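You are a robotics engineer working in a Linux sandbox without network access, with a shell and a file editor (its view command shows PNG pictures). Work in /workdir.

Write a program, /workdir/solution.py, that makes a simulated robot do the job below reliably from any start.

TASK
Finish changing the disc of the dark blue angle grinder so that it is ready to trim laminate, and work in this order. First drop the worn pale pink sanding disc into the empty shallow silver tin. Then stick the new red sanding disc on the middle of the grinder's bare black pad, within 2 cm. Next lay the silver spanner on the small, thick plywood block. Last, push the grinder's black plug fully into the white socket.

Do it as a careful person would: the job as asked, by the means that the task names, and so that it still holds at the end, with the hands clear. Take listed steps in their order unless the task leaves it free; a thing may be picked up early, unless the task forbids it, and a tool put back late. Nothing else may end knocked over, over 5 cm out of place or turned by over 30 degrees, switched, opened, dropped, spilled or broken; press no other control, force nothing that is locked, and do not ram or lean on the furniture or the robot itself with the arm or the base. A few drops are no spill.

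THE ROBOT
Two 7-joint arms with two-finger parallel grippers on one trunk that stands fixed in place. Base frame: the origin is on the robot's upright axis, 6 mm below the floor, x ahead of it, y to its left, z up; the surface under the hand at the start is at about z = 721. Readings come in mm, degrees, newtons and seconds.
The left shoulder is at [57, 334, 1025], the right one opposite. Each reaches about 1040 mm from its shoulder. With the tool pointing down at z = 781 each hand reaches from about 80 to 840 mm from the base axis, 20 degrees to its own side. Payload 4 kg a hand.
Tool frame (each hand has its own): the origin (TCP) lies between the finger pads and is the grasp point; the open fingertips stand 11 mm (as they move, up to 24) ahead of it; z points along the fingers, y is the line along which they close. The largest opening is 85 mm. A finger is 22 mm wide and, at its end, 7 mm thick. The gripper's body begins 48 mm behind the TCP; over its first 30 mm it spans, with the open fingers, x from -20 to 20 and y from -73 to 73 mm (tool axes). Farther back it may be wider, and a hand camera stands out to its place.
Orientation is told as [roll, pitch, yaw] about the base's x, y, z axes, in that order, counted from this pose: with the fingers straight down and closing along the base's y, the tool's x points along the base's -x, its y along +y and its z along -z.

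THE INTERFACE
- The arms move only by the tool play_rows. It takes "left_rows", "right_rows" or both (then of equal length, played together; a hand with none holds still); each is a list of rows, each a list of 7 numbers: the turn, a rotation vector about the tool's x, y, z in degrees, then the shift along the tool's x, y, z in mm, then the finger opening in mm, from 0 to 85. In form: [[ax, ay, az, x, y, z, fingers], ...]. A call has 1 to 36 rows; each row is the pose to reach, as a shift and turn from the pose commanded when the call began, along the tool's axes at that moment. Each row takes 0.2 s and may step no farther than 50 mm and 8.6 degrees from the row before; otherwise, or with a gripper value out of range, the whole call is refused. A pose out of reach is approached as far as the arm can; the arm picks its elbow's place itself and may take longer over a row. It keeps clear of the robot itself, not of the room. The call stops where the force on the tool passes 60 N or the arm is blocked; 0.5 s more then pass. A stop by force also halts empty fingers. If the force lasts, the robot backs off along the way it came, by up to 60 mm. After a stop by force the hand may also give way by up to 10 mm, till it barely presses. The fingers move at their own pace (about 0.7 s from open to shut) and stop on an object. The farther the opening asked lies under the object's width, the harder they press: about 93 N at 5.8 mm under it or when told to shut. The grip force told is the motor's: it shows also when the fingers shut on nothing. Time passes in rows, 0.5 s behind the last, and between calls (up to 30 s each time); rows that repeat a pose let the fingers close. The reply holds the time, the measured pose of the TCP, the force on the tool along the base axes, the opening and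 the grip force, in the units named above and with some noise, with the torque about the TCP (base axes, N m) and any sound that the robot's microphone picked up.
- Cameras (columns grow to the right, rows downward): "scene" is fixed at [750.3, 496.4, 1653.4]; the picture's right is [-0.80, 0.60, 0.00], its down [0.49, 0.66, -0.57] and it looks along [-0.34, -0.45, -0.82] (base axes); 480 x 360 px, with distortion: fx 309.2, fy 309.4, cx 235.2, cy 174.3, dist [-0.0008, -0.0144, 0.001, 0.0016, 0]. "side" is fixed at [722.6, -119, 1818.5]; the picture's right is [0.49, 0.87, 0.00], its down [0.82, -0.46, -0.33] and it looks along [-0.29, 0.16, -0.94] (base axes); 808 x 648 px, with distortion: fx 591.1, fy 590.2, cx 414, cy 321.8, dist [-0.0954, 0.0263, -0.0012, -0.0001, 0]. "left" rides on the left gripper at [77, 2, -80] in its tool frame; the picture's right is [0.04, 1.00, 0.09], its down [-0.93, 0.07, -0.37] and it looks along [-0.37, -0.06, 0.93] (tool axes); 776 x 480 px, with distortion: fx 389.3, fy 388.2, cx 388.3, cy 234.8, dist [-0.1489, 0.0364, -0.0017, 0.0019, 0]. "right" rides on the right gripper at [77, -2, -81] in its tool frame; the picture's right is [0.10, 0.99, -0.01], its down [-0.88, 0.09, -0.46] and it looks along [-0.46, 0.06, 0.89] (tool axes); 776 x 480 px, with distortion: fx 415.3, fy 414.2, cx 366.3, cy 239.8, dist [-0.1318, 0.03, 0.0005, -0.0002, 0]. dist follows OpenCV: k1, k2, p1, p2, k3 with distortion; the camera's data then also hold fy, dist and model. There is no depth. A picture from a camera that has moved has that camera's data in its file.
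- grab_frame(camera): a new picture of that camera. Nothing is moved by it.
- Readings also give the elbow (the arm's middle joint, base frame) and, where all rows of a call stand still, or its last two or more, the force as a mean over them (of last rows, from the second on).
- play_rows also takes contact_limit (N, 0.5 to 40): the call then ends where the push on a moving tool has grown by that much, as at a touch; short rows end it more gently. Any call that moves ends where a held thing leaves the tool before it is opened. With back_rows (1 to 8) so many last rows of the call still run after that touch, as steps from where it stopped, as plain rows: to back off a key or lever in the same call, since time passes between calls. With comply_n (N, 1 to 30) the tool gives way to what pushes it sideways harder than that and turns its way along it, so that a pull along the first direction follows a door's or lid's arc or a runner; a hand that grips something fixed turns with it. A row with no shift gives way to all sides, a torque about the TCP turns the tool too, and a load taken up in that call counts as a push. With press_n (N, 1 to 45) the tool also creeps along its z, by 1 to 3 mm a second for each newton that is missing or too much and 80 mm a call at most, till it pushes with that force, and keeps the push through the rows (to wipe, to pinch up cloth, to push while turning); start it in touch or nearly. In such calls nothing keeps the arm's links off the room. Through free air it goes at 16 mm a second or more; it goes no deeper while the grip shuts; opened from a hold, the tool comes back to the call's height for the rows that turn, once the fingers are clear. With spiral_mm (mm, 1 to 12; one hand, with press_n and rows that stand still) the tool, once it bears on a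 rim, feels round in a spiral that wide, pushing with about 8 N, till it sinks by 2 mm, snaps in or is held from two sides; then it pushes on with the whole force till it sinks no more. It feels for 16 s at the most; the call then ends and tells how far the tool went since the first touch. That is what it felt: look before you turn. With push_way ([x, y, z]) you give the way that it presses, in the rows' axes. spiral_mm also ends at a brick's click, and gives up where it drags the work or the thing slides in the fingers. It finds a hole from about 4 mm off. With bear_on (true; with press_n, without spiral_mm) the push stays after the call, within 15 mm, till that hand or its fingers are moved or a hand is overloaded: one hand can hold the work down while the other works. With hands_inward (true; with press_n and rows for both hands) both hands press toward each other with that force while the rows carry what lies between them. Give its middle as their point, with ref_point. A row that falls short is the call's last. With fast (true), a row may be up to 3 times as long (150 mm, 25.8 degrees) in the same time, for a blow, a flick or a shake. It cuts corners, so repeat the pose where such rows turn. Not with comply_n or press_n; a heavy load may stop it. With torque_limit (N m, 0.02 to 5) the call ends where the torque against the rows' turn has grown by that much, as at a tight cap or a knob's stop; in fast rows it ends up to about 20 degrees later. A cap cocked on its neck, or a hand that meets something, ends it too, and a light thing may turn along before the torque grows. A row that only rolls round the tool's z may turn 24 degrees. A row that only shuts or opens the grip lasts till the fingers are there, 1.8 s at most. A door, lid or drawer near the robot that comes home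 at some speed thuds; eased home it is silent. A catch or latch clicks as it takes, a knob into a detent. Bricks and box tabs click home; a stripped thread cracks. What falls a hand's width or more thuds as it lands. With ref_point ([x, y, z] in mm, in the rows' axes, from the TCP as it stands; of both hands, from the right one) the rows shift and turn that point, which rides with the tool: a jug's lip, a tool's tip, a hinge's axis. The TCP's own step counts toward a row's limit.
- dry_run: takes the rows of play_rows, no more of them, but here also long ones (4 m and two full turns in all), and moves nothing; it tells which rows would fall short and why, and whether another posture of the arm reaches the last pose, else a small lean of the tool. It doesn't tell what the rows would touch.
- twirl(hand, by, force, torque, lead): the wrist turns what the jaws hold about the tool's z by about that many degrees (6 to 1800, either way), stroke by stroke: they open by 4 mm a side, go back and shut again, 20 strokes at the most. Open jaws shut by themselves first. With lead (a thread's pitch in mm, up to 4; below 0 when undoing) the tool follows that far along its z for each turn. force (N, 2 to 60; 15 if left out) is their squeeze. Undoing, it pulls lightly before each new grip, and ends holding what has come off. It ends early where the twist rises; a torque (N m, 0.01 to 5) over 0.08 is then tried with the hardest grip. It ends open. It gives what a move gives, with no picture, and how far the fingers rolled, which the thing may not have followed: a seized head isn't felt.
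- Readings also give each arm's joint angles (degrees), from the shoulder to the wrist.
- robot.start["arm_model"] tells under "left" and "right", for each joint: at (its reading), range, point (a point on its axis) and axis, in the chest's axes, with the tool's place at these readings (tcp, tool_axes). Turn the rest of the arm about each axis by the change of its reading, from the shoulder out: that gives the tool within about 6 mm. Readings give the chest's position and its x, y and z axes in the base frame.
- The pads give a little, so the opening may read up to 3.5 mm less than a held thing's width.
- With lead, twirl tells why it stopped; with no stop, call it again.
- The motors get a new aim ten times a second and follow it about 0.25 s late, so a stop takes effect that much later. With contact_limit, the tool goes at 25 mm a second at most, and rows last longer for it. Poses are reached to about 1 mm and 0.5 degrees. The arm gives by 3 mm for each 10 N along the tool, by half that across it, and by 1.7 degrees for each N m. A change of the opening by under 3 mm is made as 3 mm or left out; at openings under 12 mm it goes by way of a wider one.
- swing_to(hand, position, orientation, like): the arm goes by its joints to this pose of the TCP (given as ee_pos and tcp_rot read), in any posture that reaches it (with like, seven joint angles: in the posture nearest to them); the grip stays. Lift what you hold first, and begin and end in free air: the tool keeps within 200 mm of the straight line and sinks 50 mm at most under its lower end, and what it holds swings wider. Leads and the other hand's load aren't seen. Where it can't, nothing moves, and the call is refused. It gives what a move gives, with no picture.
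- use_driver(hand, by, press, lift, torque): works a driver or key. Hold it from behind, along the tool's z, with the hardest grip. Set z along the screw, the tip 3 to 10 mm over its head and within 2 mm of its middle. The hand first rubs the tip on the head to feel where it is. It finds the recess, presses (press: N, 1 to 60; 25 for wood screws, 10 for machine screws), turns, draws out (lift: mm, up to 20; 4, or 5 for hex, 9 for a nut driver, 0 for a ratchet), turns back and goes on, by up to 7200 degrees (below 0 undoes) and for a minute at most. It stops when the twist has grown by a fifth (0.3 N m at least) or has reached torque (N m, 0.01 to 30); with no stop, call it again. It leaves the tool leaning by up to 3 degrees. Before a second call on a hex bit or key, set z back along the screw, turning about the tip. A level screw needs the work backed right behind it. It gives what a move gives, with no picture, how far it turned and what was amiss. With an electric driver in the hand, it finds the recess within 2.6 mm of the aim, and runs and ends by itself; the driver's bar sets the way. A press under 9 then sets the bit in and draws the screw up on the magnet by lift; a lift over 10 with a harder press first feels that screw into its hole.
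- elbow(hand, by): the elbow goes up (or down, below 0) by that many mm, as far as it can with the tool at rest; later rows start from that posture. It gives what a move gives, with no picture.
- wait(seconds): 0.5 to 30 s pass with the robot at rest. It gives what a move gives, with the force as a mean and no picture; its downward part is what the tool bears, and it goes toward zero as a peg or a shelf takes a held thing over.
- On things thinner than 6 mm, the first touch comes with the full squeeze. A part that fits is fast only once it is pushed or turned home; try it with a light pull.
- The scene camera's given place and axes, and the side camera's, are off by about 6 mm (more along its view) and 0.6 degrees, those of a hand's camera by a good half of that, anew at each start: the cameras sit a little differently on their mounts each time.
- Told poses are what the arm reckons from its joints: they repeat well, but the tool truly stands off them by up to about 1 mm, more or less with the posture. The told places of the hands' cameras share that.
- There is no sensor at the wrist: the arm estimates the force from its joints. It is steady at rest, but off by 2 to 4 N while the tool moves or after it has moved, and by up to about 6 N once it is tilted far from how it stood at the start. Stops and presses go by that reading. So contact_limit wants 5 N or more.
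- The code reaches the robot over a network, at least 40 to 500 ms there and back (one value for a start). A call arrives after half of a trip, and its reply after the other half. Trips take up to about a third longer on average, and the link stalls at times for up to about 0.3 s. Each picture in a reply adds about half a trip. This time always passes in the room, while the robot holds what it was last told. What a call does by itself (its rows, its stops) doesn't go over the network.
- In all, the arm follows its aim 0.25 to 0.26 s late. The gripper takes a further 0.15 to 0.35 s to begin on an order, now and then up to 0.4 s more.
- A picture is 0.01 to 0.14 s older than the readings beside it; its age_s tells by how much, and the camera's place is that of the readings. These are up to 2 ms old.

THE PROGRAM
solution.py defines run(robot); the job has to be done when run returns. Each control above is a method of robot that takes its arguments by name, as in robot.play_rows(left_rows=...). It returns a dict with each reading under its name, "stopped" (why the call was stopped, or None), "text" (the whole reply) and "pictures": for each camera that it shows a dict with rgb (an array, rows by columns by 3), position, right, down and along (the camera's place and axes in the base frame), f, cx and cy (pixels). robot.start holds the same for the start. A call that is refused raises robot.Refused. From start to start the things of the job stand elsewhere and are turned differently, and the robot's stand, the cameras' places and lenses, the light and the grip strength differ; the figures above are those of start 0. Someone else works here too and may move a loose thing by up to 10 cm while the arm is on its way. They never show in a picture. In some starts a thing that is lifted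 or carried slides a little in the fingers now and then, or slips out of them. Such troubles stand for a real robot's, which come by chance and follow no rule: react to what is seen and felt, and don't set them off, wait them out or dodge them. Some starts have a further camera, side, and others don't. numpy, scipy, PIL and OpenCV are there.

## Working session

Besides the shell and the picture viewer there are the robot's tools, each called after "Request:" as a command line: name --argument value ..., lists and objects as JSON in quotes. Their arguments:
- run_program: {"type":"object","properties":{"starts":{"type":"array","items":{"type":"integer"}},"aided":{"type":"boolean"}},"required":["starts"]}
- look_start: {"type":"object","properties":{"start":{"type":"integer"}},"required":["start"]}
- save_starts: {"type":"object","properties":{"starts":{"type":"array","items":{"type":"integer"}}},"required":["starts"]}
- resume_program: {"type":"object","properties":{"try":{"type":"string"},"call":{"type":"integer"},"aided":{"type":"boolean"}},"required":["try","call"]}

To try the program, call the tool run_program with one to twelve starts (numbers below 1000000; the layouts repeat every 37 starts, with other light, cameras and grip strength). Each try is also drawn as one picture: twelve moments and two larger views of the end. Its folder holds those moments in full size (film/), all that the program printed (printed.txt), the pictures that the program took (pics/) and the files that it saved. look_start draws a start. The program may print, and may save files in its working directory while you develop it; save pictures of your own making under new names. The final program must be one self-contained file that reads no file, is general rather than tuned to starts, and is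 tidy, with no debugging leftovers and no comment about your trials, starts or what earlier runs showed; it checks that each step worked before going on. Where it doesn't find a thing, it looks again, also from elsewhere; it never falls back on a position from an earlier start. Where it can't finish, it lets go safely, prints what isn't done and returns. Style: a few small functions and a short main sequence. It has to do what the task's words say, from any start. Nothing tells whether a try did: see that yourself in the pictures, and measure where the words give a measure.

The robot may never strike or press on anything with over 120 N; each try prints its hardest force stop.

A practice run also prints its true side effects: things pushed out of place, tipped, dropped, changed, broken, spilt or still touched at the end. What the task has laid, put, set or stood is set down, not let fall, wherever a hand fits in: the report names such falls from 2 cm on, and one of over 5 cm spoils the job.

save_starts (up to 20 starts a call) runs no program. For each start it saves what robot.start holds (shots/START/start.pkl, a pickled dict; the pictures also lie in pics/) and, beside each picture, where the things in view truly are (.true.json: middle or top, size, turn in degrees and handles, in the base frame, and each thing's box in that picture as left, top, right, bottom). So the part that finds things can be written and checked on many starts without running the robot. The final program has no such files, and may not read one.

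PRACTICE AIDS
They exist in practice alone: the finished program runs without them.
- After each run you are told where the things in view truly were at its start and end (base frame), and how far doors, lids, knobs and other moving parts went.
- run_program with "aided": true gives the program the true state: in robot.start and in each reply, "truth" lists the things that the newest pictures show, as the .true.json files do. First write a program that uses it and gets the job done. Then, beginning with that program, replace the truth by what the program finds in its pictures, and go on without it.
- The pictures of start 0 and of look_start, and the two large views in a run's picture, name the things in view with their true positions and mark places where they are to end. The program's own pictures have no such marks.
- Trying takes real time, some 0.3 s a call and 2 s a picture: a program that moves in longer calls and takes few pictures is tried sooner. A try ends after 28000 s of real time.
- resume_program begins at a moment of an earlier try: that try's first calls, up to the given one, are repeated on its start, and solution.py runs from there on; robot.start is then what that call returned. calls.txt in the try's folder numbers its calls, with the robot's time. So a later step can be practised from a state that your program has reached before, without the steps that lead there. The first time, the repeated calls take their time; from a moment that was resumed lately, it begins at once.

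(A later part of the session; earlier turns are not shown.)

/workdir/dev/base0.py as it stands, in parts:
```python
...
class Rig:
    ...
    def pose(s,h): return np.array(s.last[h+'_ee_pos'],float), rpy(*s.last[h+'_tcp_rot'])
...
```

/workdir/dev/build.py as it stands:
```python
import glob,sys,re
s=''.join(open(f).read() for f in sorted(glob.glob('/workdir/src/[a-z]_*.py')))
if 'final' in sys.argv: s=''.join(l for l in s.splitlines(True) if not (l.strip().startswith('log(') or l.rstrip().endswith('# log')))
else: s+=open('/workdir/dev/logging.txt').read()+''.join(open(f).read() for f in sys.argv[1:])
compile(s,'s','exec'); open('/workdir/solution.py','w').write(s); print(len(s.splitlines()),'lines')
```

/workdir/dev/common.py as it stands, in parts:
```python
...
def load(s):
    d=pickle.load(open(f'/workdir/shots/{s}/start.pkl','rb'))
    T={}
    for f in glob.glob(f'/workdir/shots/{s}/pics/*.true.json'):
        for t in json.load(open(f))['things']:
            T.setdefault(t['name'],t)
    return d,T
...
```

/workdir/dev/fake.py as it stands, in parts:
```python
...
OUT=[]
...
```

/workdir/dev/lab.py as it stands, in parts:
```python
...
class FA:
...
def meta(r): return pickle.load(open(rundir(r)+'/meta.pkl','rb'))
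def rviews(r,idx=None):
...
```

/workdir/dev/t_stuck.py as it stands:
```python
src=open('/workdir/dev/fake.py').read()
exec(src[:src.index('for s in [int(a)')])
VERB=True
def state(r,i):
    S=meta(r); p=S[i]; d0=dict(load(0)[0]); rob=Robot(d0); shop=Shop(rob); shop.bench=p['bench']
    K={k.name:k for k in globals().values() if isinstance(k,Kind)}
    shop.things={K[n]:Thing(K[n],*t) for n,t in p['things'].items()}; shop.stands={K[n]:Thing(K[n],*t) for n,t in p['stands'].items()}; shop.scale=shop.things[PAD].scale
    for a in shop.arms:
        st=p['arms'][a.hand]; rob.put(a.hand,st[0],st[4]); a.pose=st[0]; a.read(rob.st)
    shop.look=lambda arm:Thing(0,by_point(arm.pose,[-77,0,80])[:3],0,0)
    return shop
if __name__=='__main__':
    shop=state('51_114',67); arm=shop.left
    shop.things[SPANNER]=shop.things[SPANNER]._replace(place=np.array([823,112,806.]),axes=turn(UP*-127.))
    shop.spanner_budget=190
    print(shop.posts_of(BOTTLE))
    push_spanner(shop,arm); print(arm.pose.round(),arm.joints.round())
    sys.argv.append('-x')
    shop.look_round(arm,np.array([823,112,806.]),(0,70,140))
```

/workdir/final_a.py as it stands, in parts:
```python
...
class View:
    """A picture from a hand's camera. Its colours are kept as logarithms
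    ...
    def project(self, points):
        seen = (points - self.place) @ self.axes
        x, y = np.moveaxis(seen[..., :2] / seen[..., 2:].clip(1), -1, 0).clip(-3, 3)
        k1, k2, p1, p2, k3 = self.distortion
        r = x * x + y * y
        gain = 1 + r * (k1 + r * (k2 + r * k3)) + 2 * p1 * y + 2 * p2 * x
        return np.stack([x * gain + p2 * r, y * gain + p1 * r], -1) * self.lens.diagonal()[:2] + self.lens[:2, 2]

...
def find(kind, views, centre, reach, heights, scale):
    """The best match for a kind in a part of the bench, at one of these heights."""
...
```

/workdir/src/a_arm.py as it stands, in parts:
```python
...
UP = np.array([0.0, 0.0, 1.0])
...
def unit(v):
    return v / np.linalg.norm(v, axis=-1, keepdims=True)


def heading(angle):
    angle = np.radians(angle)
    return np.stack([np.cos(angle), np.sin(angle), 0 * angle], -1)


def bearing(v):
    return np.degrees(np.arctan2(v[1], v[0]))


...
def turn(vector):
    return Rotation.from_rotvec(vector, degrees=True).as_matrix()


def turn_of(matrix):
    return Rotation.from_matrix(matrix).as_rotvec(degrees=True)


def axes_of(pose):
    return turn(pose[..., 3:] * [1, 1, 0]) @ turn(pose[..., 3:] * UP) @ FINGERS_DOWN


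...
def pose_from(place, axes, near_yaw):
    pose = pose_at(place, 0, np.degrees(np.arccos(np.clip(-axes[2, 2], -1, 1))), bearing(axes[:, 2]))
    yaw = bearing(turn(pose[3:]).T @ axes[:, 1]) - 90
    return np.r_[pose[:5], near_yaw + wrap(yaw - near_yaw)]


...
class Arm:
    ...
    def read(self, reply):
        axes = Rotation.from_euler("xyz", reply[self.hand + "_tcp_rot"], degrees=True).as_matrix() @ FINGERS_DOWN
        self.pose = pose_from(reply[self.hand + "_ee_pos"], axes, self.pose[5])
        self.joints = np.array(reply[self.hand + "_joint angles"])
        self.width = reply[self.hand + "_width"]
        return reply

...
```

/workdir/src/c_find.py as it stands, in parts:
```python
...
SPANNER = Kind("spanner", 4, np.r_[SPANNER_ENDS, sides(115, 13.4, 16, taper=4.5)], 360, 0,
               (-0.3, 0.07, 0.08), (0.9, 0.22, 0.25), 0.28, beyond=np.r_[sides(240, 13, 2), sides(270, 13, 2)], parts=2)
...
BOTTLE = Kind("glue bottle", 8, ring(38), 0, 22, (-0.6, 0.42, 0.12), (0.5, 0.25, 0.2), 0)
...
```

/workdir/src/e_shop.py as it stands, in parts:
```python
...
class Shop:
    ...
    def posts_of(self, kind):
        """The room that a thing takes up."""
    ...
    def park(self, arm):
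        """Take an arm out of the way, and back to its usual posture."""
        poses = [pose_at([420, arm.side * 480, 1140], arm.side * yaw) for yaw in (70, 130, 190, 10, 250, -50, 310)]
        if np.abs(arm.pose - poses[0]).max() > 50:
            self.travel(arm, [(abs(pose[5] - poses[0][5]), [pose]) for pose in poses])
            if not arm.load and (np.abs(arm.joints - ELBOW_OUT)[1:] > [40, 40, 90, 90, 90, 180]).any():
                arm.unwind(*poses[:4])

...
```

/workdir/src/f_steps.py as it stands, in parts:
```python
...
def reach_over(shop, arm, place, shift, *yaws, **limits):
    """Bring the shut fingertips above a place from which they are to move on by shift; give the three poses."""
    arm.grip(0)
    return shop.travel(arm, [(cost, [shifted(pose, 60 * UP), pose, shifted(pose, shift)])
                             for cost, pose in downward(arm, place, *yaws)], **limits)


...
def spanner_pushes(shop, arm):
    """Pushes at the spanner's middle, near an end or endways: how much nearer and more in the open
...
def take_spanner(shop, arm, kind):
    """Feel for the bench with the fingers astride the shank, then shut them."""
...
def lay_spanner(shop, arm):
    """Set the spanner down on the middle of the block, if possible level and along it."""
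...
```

```bash
cd /workdir; python3 - <<'EOF'
import glob,json,os,numpy as np
for s,first in((123,44),(127,35)):
    fs=[f for f in sorted(glob.glob(f'/workdir/runs/053_start{s}/pics/*.json'),key=lambda f:int(os.path.basename(f).split('_')[0])) if not os.path.basename(f).startswith('000')]
    C=[l.split() for l in open(f'/workdir/runs/053_start{s}/calls.txt')]; G=[c for c in C if c[-1]=='grab_frame']+[C[-1]]
    print(s)
    for i in range(first,len(fs)):
        a,b=int(G[i][0]),int(G[i+1][0])
        if b-a>2: print(' p%d c%d'%(i,a),np.round(json.load(open(fs[i]))['position']),' '.join('%.0f'%(float(C[k][1])-float(C[k-1][1])) for k in range(a,b-1)))
EOF
python3 dev/build.py
```

```text
123
 p49 c155 [ 266. -360. 1009.] 2 7
 p50 c158 [ 468. -256.  978.] 2 5 2 2 3 1 1 10 3 1 1 1 1 2 2 2 1 4 3 1 1 1 9 3 1 1 1 18 3 1 1 1 2 2 2 1 17 1 1 1 17 1 1 1 8 3 1 2 1 2 5
127
 p37 c118 [520.  16. 903.] 3 3
 p38 c121 [637.  -0. 878.] 8 4 2 2 2 2 3
 p41 c133 [790. -46. 981.] 8 2
 p62 c176 [763. -41. 950.] 3 2 1 2 2 2 2 4 7 3 1 6 2 2 4
 p65 c196 [501.  30. 902.] 3 2 1 2 2 2 2 5 7 3 1 6 2 2 4
 p68 c216 [ 578.   -8. 1019.] 3 2 1 2 2 2 4 2 3 6 7 4 1 6 1 2 4
 p71 c238 [500.  28. 958.] 3 2 1 2 2 2 2 3 6 7 3 1 6 2 2 4
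 p73 c257 [643. -59. 902.] 9 3
 p74 c260 [704. 388. 956.] 3 2 1 2 2 2 3 7 3 1 6 1 2 12
 p75 c275 [ 691.  473. 1038.] 9 3
 p77 c280 [498.  29. 957.] 3 2 1 2 2 2 8 7 3 1 6 2 2 3
 p79 c297 [614. -23. 903.] 9 4
 p80 c300 [730. 376. 956.] 3 2 1 2 2 2 4 7 4 1 6 2 2 7
 p81 c315 [704. 391. 957.] 9 3
 p83 c320 [558.  35. 903.] 2 1 8
1302 lines
```

Request:
run_program --starts '[123,127,134]'

```text
start 123: the program ran to its end; ended at 427 s after 181 calls; force stops 0; side effects: none; picture: runs/054_start123/film.png
truly, at the start (base frame, mm): used sanding disc middle [530.0, -111.0, 834.0], turned 94.0 degrees; shallow tin middle [772.0, -104.0, 745.0], turned -106.0 degrees; new coarse disc middle [508.0, 75.0, 793.0], turned 94.0 degrees; grinder pad face top [663.0, 370.0, 817.0], turned 94.0 degrees; spanner middle [702.0, 85.0, 724.0], turned 72.0 degrees; plywood block middle [490.0, 216.0, 729.0], turned -31.0 degrees; grinder plug middle [430.0, -243.0, 741.0], turned -111.0 degrees; socket middle [414.0, -412.0, 751.0], turned 94.0 degrees; glue spreader middle [644.0, 195.0, 997.0], turned 88.0 degrees; cut-off glue bottle middle [644.0, 195.0, 858.0], turned 63.0 degrees; wood stain tin middle [550.0, -104.0, 777.0], turned 94.0 degrees; claw hammer middle [580.0, -401.0, 735.0], turned 101.0 degrees; amber screw tub middle [682.0, -243.0, 759.0], turned 96.0 degrees; small wax polish tin middle [508.0, 75.0, 757.0], turned 94.0 degrees; grinder pad middle [663.0, 370.0, 811.0], turned to 0.0 degrees (shut 0.0, open 360.0); laminate chip middle [658.0, -288.0, 721.0], turned 147.0 degrees
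truly, at the end (base frame, mm): used sanding disc middle [776.0, -103.0, 725.0], turned 103.0 degrees; shallow tin middle [772.0, -104.0, 745.0], turned -106.0 degrees; new coarse disc middle [662.0, 373.0, 818.0], turned 35.0 degrees; grinder pad face top [663.0, 370.0, 817.0], turned 94.0 degrees; spanner middle [490.0, 218.0, 741.0], turned -15.0 degrees; plywood block middle [490.0, 216.0, 729.0], turned -31.0 degrees; grinder plug middle [414.0, -412.0, 764.0], turned -86.0 degrees; socket middle [414.0, -412.0, 751.0], turned 94.0 degrees; glue spreader middle [644.0, 195.0, 997.0], turned 88.0 degrees; grinder pad middle [663.0, 370.0, 811.0], turned to 0.2 degrees (shut 0.0, open 360.0); angle grinder middle [548.0, 362.0, 756.0], turned 4.0 degrees; grinder switch middle [572.0, 331.0, 750.0], slid to 0.0 (shut 0.0, open 11.0); flat file middle [591.0, 442.0, 723.0], turned -173.0 degrees
truly, parts that move: grinder pad turns from 0 (shut) to 360 (open) degrees: 0 at the start, 0 to 0.2 on the way, 0.2 at the end; grinder switch slides from 0 (shut) to 11 (open) mm: 0 at the start, 0 to 0 on the way, 0 at the end

start 127: the program ran to its end; ended at 518 s after 198 calls; force stops 0; side effects: none; picture: runs/054_start127/film.png
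truly, at the start (base frame, mm): used sanding disc middle [546.0, -119.0, 813.0], turned 94.0 degrees; shallow tin middle [703.0, -122.0, 726.0], turned -161.0 degrees; new coarse disc middle [523.0, 61.0, 766.0], turned 94.0 degrees; grinder pad face top [674.0, 348.0, 796.0], turned 94.0 degrees; spanner middle [731.0, 14.0, 706.0], turned -171.0 degrees; plywood block middle [438.0, 210.0, 711.0], turned 8.0 degrees; grinder plug middle [402.0, -218.0, 719.0], turned -83.0 degrees; socket middle [434.0, -412.0, 731.0], turned 94.0 degrees; glue spreader middle [675.0, 161.0, 950.0], turned 84.0 degrees; cut-off glue bottle middle [676.0, 161.0, 826.0], turned 59.0 degrees; wood stain tin middle [565.0, -113.0, 757.0], turned 94.0 degrees; grinder switch middle [586.0, 309.0, 730.0], slid to 0.0 (shut 0.0, open 10.0); angle grinder middle [562.0, 339.0, 736.0], turned 4.0 degrees; grinder pad middle [674.0, 348.0, 790.0], turned to 0.0 degrees (shut 0.0, open 360.0); claw hammer middle [594.0, -401.0, 716.0], turned 101.0 degrees; grinder cord middle [387.0, 213.0, 703.0]
truly, at the end (base frame, mm): used sanding disc middle [705.0, -128.0, 707.0], turned 19.0 degrees; shallow tin middle [703.0, -122.0, 726.0], turned -161.0 degrees; new coarse disc middle [672.0, 346.0, 797.0], turned 36.0 degrees; grinder pad face top [674.0, 348.0, 796.0], turned 95.0 degrees; spanner middle [437.0, 208.0, 723.0], turned -171.0 degrees; plywood block middle [438.0, 210.0, 711.0], turned 8.0 degrees; grinder plug middle [434.0, -412.0, 745.0], turned -86.0 degrees; socket middle [434.0, -412.0, 731.0], turned 94.0 degrees
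truly, parts that move: grinder switch slides from 0 (shut) to 10 (open) mm: 0 at the start, 0 to 0 on the way, 0 at the end; grinder pad turns from 0 (shut) to 360 (open) degrees: 0 at the start, 0 to 0.8 on the way, 0.8 at the end
spanner stopped in row 5 (left hand): the held thing left the tool; the commanded pose is now the measured one

start 134: the program ran to its end; ended at 1097 s after 385 calls; force stops 0; side effects: none; picture: runs/054_start134/film.png
truly, at the start (base frame, mm): used sanding disc middle [502.0, -49.0, 810.0], turned 95.0 degrees; shallow tin middle [674.0, -65.0, 724.0], turned 63.0 degrees; new coarse disc middle [478.0, 130.0, 763.0], turned 95.0 degrees; grinder pad face top [626.0, 418.0, 794.0], turned 95.0 degrees; spanner middle [681.0, 116.0, 704.0], turned 48.0 degrees; plywood block middle [444.0, 236.0, 709.0], turned -178.0 degrees; grinder plug middle [396.0, -231.0, 720.0], turned 100.0 degrees; socket middle [392.0, -342.0, 729.0], turned 95.0 degrees; glue spreader middle [622.0, 286.0, 968.0], turned 78.0 degrees; cut-off glue bottle middle [622.0, 286.0, 834.0], turned 53.0 degrees; wood stain tin middle [520.0, -43.0, 755.0], turned 95.0 degrees; claw hammer middle [552.0, -330.0, 713.0], turned 102.0 degrees; grinder pad middle [626.0, 418.0, 788.0], turned to 0.0 degrees (shut 0.0, open 360.0); grinder switch middle [538.0, 379.0, 728.0], slid to 0.0 (shut 0.0, open 10.0); small wax polish tin middle [478.0, 131.0, 731.0], turned 95.0 degrees; angle grinder middle [514.0, 408.0, 734.0], turned 5.0 degrees
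truly, at the end (base frame, mm): used sanding disc middle [674.0, -67.0, 705.0], turned 91.0 degrees; shallow tin middle [674.0, -65.0, 724.0], turned 62.0 degrees; new coarse disc middle [620.0, 419.0, 794.0], turned 37.0 degrees; grinder pad face top [626.0, 418.0, 794.0], turned 96.0 degrees; spanner middle [443.0, 236.0, 721.0], turned 2.0 degrees; plywood block middle [444.0, 236.0, 709.0], turned -178.0 degrees; grinder plug middle [392.0, -342.0, 743.0], turned 96.0 degrees; socket middle [392.0, -342.0, 729.0], turned 95.0 degrees; glue spreader middle [622.0, 286.0, 968.0], turned 78.0 degrees; grinder pad middle [626.0, 418.0, 788.0], turned to 1.4 degrees (shut 0.0, open 360.0); cut-off glue bottle middle [622.0, 286.0, 834.0], turned 53.0 degrees; angle grinder middle [514.0, 408.0, 734.0], turned 5.0 degrees; grinder switch middle [538.0, 379.0, 728.0], slid to 0.0 (shut 0.0, open 10.0)
truly, parts that move: grinder pad turns from 0 (shut) to 360 (open) degrees: 0 at the start, 0 to 1.4 on the way, 1.4 at the end; grinder switch slides from 0 (shut) to 10 (open) mm: 0 at the start, 0 to 0 on the way, 0 at the end
spanner stopped in row 6 (left hand): the held thing left the tool; the commanded pose is now the measured one
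plug the fingers missed the plug
plug the fingers missed the plug
plug the fingers missed the plug
plug the fingers missed the plug
plug the pins did not find the holes
plug stopped in row 6 (right hand): the held thing left the tool; the commanded pose is now the measured one
no snap
```

```bash
cd /workdir; awk '/on block/{p=1} p' runs/054_start134/log.txt | grep "find plug\|grasp\|in socket\|stayed plug\|spiral\|press \|TROUBLE" | sed 's/  */ /g' | cut -c1-88 | head -64; cd dev; cat > t_127.py <<'EOF'
exec(open('/workdir/dev/lab.py').read())
import json
S=meta('54_127'); ref=[p for p in S if p['hand']=='left' and p['bench']][-1]; shopT=S[41]
A=axes_of(ref['pose']); Cax=A.T@np.c_[ref['right'],ref['down'],ref['along']]; Cp=(np.array(ref['position'])-ref['pose'][:3])@A
fs=[f for f in sorted(glob.glob('/workdir/runs/053_start127/pics/*.json'),key=lambda f:int(os.path.basename(f).split('_')[0])) if not os.path.basename(f).startswith('000')]
def V(i):
    p=json.load(open(fs[i])); p['rgb']=cv2.imread(fs[i][:-4]+'png')[:,:,::-1].copy(); a=FA('left'); ax=turn(turn_of(np.c_[p['right'],p['down'],p['along']]@Cax.T))
    a.pose=pose_from(np.array(p['position'])-ax@Cp,ax,0); a.width=85; a.camera_error=ref['err']; v=View(a,p); v.rgb=p['rgb']; return v
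if __name__=='__main__':
  log=lambda *a:0
  for last in (37,41,62,65,68,71,74,77,80,83):
    try:
        t=find(SPANNER,[V(i) for i in range(last-2,last+1)],(750,70),(130,130),[ref['bench']+4],shopT['things']['grinder pad'][2]); print(last,t.place.round(),round(bearing(t.axes[:,0])),round(t.support,2))
    except Unseen: print(last,'unseen')
EOF
python3 t_127.py 2>&1 | tail -12
```

```text
 463 c166 p51 find plug 4 [ 392.2 -235.9 726.2] 0.30 0.86 scale 0.95
 463 c166 p51 in socket [ -0. 105.3 -13.9] [-0.39 -0.64 0.66]
 492 c175 p55 stayed plug [-0.3 0.3] 0.83
 502 c178 p55 grasp [ 395.1 -243.8 747.9 19. 6. -181.3] w 39.6
 502 c178 p55 TROUBLE plug the fingers missed the plug
 531 c189 p59 find plug 4 [ 391.9 -236.4 725.9] 0.30 0.86 scale 0.95
 531 c189 p59 in socket [ -0.1 105.1 -13.5] [-0.39 -0.65 0.66]
 554 c198 p63 stayed plug [-0.2 0.4] 0.84
 564 c201 p63 grasp [ 394.3 -244. 747.4 19.6 5.7 -181. ] w 39.6
 564 c201 p63 TROUBLE plug the fingers missed the plug
 592 c212 p67 find plug 4 [ 392.2 -236.4 726.2] 0.30 0.87 scale 0.95
 592 c212 p67 in socket [ 0.1 105.3 -13.3] [-0.39 -0.64 0.66]
 614 c221 p71 stayed plug [-0.2 0. ] 0.84
 626 c224 p71 grasp [ 394.8 -244.2 747.6 19.2 6.1 -181.6] w 39.6
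 626 c224 p71 TROUBLE plug the fingers missed the plug
 654 c235 p75 find plug 4 [ 392.2 -236.6 726.3] 0.28 0.85 scale 0.95
 654 c235 p75 in socket [ 0.2 105.3 -12.6] [-0.39 -0.64 0.66]
 676 c244 p79 stayed plug [-0.2 -0.1] 0.83
 686 c247 p79 grasp [ 394.7 -244.2 748. 19. 6.2 -181.3] w 39.6
 686 c247 p79 TROUBLE plug the fingers missed the plug
 715 c258 p83 find plug 4 [ 392.3 -236.7 726.2] 0.28 0.86 scale 0.95
 715 c258 p83 in socket [ 0.4 105.3 -13. ] [-0.39 -0.65 0.66]
 737 c267 p87 stayed plug [-0.2 -0. ] 0.83
 747 c270 p87 grasp [ 395.3 -244. 750. 20. 6.3 -181.4] w 37.9
 775 c276 p88 spiral [ 5.3 2.7 -8.8]
 775 c276 p88 press [ 5.3 2.7 -8.8]
 796 c280 p88 spiral [-6.1 0.6 -7.7]
 796 c280 p88 press [-6.1 0.6 -7.7]
 819 c284 p88 spiral [ 9.7 -1.6 -10.4]
 819 c284 p88 press [ 9.7 -1.6 -10.4]
 837 c290 p88 TROUBLE plug the pins did not find the holes
 865 c301 p92 find plug 4 [ 392.4 -234.7 730.5] 0.30 0.86 scale 0.96
 865 c301 p92 in socket [ 0.3 107.3 -8.7] [ 0.2 -0.33 0.92]
 887 c310 p96 stayed plug [-0.4 0.2] 0.8
 898 c313 p96 grasp [ 396.2 -236.7 747.7 7.8 12.9 -183.1] w 36.0
 900 c314 p96 TROUBLE plug stopped in row 6 (right hand): the held thing left the tool; 
 929 c326 p100 find plug 4 [ 382.7 -247.8 726.2] 0.33 0.94 scale 0.95
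 929 c326 p100 in socket [ -9.5 93.9 -13.3] [-0.32 -0.69 0.65]
 952 c335 p104 stayed plug [-0.1 -0.1] 0.85
 962 c338 p104 grasp [ 386.2 -256. 749.4 20.2 8.1 -176. ] w 37.9
 976 c344 p105 spiral [ 2.8 4. -8.4]
 980 c345 p105 press [ 5. 0.5 -20.5]
 986 c347 p105 TROUBLE no snap
 1017 c359 p109 find plug 4 [ 395. -337.5 765.8] 0.24 0.93 scale 0.95
 1017 c359 p109 in socket [ 3. 4.2 26.5] [0.13 0.14 0.98]
 1029 c362 p110 stayed plug [0.1 0.1] 0.93
 1039 c365 p110 grasp [ 396.8 -335.5 782.5 -8.3 7.2 -174.1] w 33.1
 1057 c371 p111 spiral [ -0.7 -0.2 -22. ]
 1060 c372 p111 press [ 0.3 -0.1 -27.7]
 1090 c384 p115 find plug 4 [ 391.9 -341.7 752. ] 0.27 0.89 scale 0.95
 1090 c384 p115 in socket [-0.2 -0. 12.8] [ 0.01 -0.01 1. ]
37 [731.  15. 705.] -170 0.52
41 unseen
62 [699. 101. 705.] -162 0.57
65 [725. 115. 705.] -164 0.54
68 [746. 127. 705.] -165 0.45
71 [744. 129. 704.] -167 0.5
74 [744. 129. 705.] -167 0.5
77 [755. 111. 705.] -178 0.54
80 [746. 133. 705.] -163 0.47
83 [755. 115. 704.] -174 0.46
```

```bash
cd /workdir/dev; cat > t_s2.py <<'EOF'
__name__='x'
exec(open('/workdir/dev/t_stuck.py').read())
for pl,yaw in(([699,101],-162.),([725,115],-164.),([745,128],-166.),([755,112],-176.)):
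    shop=state('54_127',36); arm=shop.left; VERB=False
    shop.things[SPANNER]=shop.things[SPANNER]._replace(place=np.array([*pl,705.]),axes=turn(UP*yaw))
    print(pl,np.round(shop.posts_of(BOTTLE)).tolist() if pl[0]==699 else '')
    for hand in shop.arms:
      for g,way,far,start in sorted(spanner_pushes(shop,hand),key=lambda p:-p[0]):
        s2=state('54_127',36); s2.things=shop.things; OUT.clear(); a2=s2.left
        if hand is shop.right: s2.park(s2.left); a2=s2.right
        try: reach_over(s2,a2,start+14*UP,far*heading(way),way,way+90); c=OUT[-1][1][3]
        except NoWay: c='no'
        print('  ',hand.hand,'push gain',round(g),(far*heading(way))[:2].round(),start[:2].round(),c)
      s2=state('54_127',36); s2.things=dict(shop.things); a2=s2.left; has_stayed=lambda *a:True; s2.spanner_budget=1500; s2.robot.w=14
      if hand is shop.right: s2.park(s2.left); a2=s2.right
      OUT.clear()
      try: take_spanner(s2,a2,SPANNER); lay_spanner(s2,a2)
      except Trouble as t: print('  ',t)
      print('  ',hand.hand,[(w,a[3],a[4]) for w,a in OUT if a[0]=='choose'])
EOF
timeout 560 python3 t_s2.py 2>&1 | cut -c1-170; python3 - <<'EOF'
exec(open('/workdir/dev/lab.py').read())
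V=rviews('54_134',[47,48,49,50,54,87]); ims=[]
for v in V:
    p=np.array([392,-236,726.]) if v.i<80 else v.pose[:3]+axes_of(v.pose)[:,2]*20
    u,w=v.project(p); k=2.2 if v.i<54 else 1.0
    ims.append(cv2.warpAffine(v.rgb,np.array([[k,0,150-k*u],[0,k,150-k*w]]),(300,300),flags=cv2.INTER_CUBIC))
cv2.imwrite('/tmp/a.png',(255*(np.vstack([np.hstack(ims[:3]),np.hstack(ims[3:])])[:,:,::-1]/255.)**.7).astype(np.uint8))
EOF
```

```text
[699, 101] [[674.0, 161.0, 700.0, 970.0, 44.0], [674.0, 161.0, 932.0, 975.0, 69.0]]
   left push gain 140 [-52. -17.] [795. 132.] no
   left push gain 97 [ 28. -86.] [740. 144.] no
   left push gain 70 [ 17. -52.] [740. 144.] no
   left push gain -17 [52. 17.] [603.  70.] cost 66
   the left arm has no free way there
   left []
   right push gain 103 [-52. -17.] [795. 132.] no
   right push gain 33 [ 17. -52.] [740. 144.] cost 183
   right push gain 27 [ 28. -86.] [740. 144.] cost 195
   right push gain 12 [52. 17.] [603.  70.] cost 42
   right push gain 1 [86. 28.] [603.  70.] cost 81
   the right arm has no free way there
   right []
[725, 115] 
   left push gain 58 [ 15. -53.] [768. 157.] no
   left push gain 3 [87. 25.] [628.  87.] cost 152
   the left arm has no free way there
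   left []
   right push gain 39 [ 15. -53.] [768. 157.] no
   the right arm has no free way there
   right []
[745, 128] 
   left push gain 86 [ 22. -87.] [738. 156.] no
   left push gain 61 [ 13. -53.] [738. 156.] no
   left push gain 12 [53. 13.] [647. 104.] no
   left push gain -10 [87. 22.] [647. 104.] no
   the left arm has no free way there
   left []
   right push gain 42 [ 13. -53.] [738. 156.] cost 236
   right push gain -2 [53. 13.] [647. 104.] cost 178
   right push gain -6 [ 22. -87.] [738. 156.] cost 237
   right push gain -19 [87. 22.] [647. 104.] cost 179
   the right arm has no free way there
   right []
[755, 112] 
   left push gain 70 [  6. -90.] [753. 141.] no
   left push gain 23 [  4. -55.] [753. 141.] no
   the left arm has no free way there
   left []
   the right arm has no free way there
   right []
```

View /tmp/a.png

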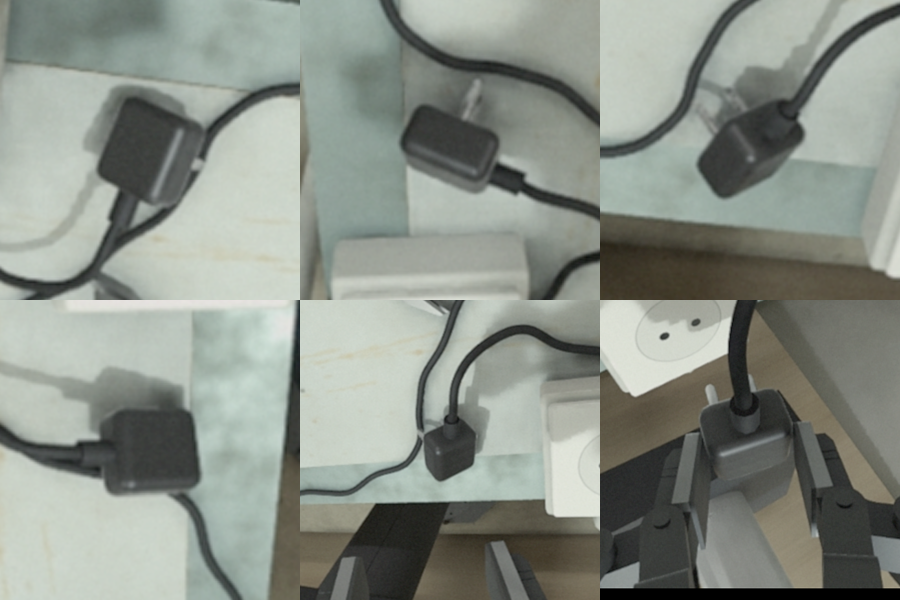

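```bash
cd /workdir/dev; cat > t_roll.py <<'EOF'
exec(open('/workdir/dev/lab.py').read())
import re
rows=[]
for d in sorted(glob.glob('/workdir/runs/0[2-5][1489]_start*')):
    if not os.path.exists(d+'/log.txt') or int(os.path.basename(d)[:3])<29: continue
    L=open(d+'/log.txt').read(); r='%d_%s'%(int(os.path.basename(d)[:3]),d.split('start')[1])
    for p in re.findall(r'p(\d+) in hand',L):
        S=meta(r); s=S[int(p)-1]; pose,w,load=s['arms'][s['hand']][:3]; pl,ax,sc=load[:3]
        pr=[np.array(x.split(),float) for x in re.findall(r'p%s press \[(.*?)\]'%p,L)]
        if not pr: continue
        roll=np.degrees(np.arcsin(ax[1,2])); A=axes_of(pose); y=unit(A[:,1]*[1,1,0]); x=np.cross(y,-UP)
        rows.append((round(abs(roll)),w/sc,r,int(p)-1,round(roll),len(pr),round(pr[-1]@x,1),round(pr[-1]@y,1),pr[-1][2]))
pickle.dump(rows,open('/tmp/rows.pkl','wb'))
z=np.array([[r[1],*r[5:]] for r in rows if r[0]<5]); print('square',len(z),z.min(0).round(1),z.mean(0).round(1),z.max(0).round(1))
for r in sorted(rows):
    if r[0]>=5: print('%.1f'%r[1],*r[2:])
EOF
python3 t_roll.py
```

```text
square 48 [ 34.2   1.   -5.7  -1.8 -30.6] [34.6  1.   0.1  0.5 -9.6] [35.4  2.   4.8  6.5 30.9]
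37.6 34_94 72 -12 1 -0.2 -0.5 -22.6
36.7 38_108 85 -13 1 0.6 -0.9 -21.8
36.8 29_75 71 -24 1 4.6 1.4 31.8
37.4 54_134 87 24 3 9.5 2.4 -10.4
38.7 54_134 104 24 1 5.0 -0.1 -20.5
```

```bash
cd /workdir; sed -n 163,178p runs/053_start123/calls.txt | awk '{printf "%s:%s ",$1,$2}'; cat > solution.py <<'EOF'
def run(robot):
    s=robot.start
    print({k:s.get(k) for k in ('stopped','heard','right_ee_pos','right_tcp_rot','right_width','right_ft_force')})
    robot.grab_frame(camera='right')
EOF
grep -A12 "stayed plug" runs/054_start123/log.txt | cut -c1-130 | head -9
```

```text
163:385.3 164:386.7 165:387.4 166:397.2 167:400.2 168:401.1 169:402.1 170:403.0 171:404.1 172:406.2 173:408.0 174:410.1 175:410.8 176:415.0 177:417.9 178:418.9   372 c158 p51 stayed plug [ 0.5 -0. ] 0.94
  381 c161 p51    grasp [ 423.5 -239.7  766.7   -5.9  -13.  -201.2] w 34.4
  383 c162 p51 choose right [ 413. -413.  854.    0.   -0. -176.] cost 25 gap 30 (26) play 21
  386 c164 p51    load [ 413.7 -412.4  837.8] w 34.4
  386 c164 p52 in hand 0 [ 413.7 -412.4  837.8]
  395 c167 p52    . right [ 413.7 -412.5  797.4    0.1   -0.2 -175.8] w 34.4 F [-1.6, -1.1, 1.3]  stopped in row 5 (right hand): i
  395 c167 p52 spiral [  0.5   0.2 -16.5]
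  398 c168 p52    . right [ 413.5 -411.9  791.    -0.2   -0.4 -175.7] w 34.4 F [-7.8, -0.1, 46.1] snap 
  398 c168 p52 press [  0.3   0.8 -22.9]
```

Request:
resume_program --try "053_start123" --call 167

```text
start 123: the program ran to its end; ended at 400 s after 1 calls; force stops 0; side effects: grinder plug is still touched; picture: runs/055_start123/film.png
truly, at the start (base frame, mm): used sanding disc middle [530.0, -111.0, 834.0], turned 94.0 degrees; shallow tin middle [772.0, -104.0, 745.0], turned -106.0 degrees; new coarse disc middle [508.0, 75.0, 793.0], turned 94.0 degrees; grinder pad face top [663.0, 370.0, 817.0], turned 94.0 degrees; spanner middle [702.0, 85.0, 724.0], turned 72.0 degrees; plywood block middle [490.0, 216.0, 729.0], turned -31.0 degrees; grinder plug middle [430.0, -243.0, 741.0], turned -111.0 degrees; socket middle [414.0, -412.0, 751.0], turned 94.0 degrees; glue spreader middle [644.0, 195.0, 997.0], turned 88.0 degrees; cut-off glue bottle middle [644.0, 195.0, 858.0], turned 63.0 degrees; wood stain tin middle [550.0, -104.0, 777.0], turned 94.0 degrees; claw hammer middle [580.0, -401.0, 735.0], turned 101.0 degrees; amber screw tub middle [682.0, -243.0, 759.0], turned 96.0 degrees; small wax polish tin middle [508.0, 75.0, 757.0], turned 94.0 degrees; grinder pad middle [663.0, 370.0, 811.0], turned to 0.0 degrees (shut 0.0, open 360.0); laminate chip middle [658.0, -288.0, 721.0], turned 147.0 degrees
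truly, at the end (base frame, mm): used sanding disc middle [775.0, -104.0, 725.0], turned 103.0 degrees; shallow tin middle [772.0, -104.0, 745.0], turned -106.0 degrees; new coarse disc middle [663.0, 374.0, 818.0], turned 35.0 degrees; grinder pad face top [663.0, 370.0, 817.0], turned 94.0 degrees; spanner middle [495.0, 216.0, 741.0], turned -30.0 degrees; plywood block middle [490.0, 216.0, 729.0], turned -31.0 degrees; grinder plug middle [414.0, -411.0, 772.0], turned -86.0 degrees; socket middle [414.0, -412.0, 751.0], turned 94.0 degrees; claw hammer middle [580.0, -401.0, 735.0], turned 101.0 degrees; laminate chip middle [658.0, -288.0, 721.0], turned 147.0 degrees; amber screw tub middle [682.0, -243.0, 759.0], turned 96.0 degrees; wood stain tin middle [550.0, -104.0, 777.0], turned 94.0 degrees; white drawer front middle [755.0, -474.0, 728.0], turned 89.0 degrees; glue spreader middle [644.0, 195.0, 997.0], turned 88.0 degrees; grey drawer front middle [636.0, -741.0, 728.0], turned 88.0 degrees; white edging strip middle [534.0, -792.0, 721.0], turned -94.0 degrees
truly, parts that move: grinder pad turns from 0 (shut) to 360 (open) degrees: 0 at the start, 0 to 0.2 on the way, 0.2 at the end; grinder switch slides from 0 (shut) to 11 (open) mm: 0 at the start, 0 to 0 on the way, 0 at the end
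{'stopped': None, 'heard': None, 'right_ee_pos': [413.1, -409.9, 798.3], 'right_tcp_rot': [2.7, 1.5, -175.6], 'right_width': 34.4, 'right_ft_force': [-10.0, -0.8, 43.8]}
```

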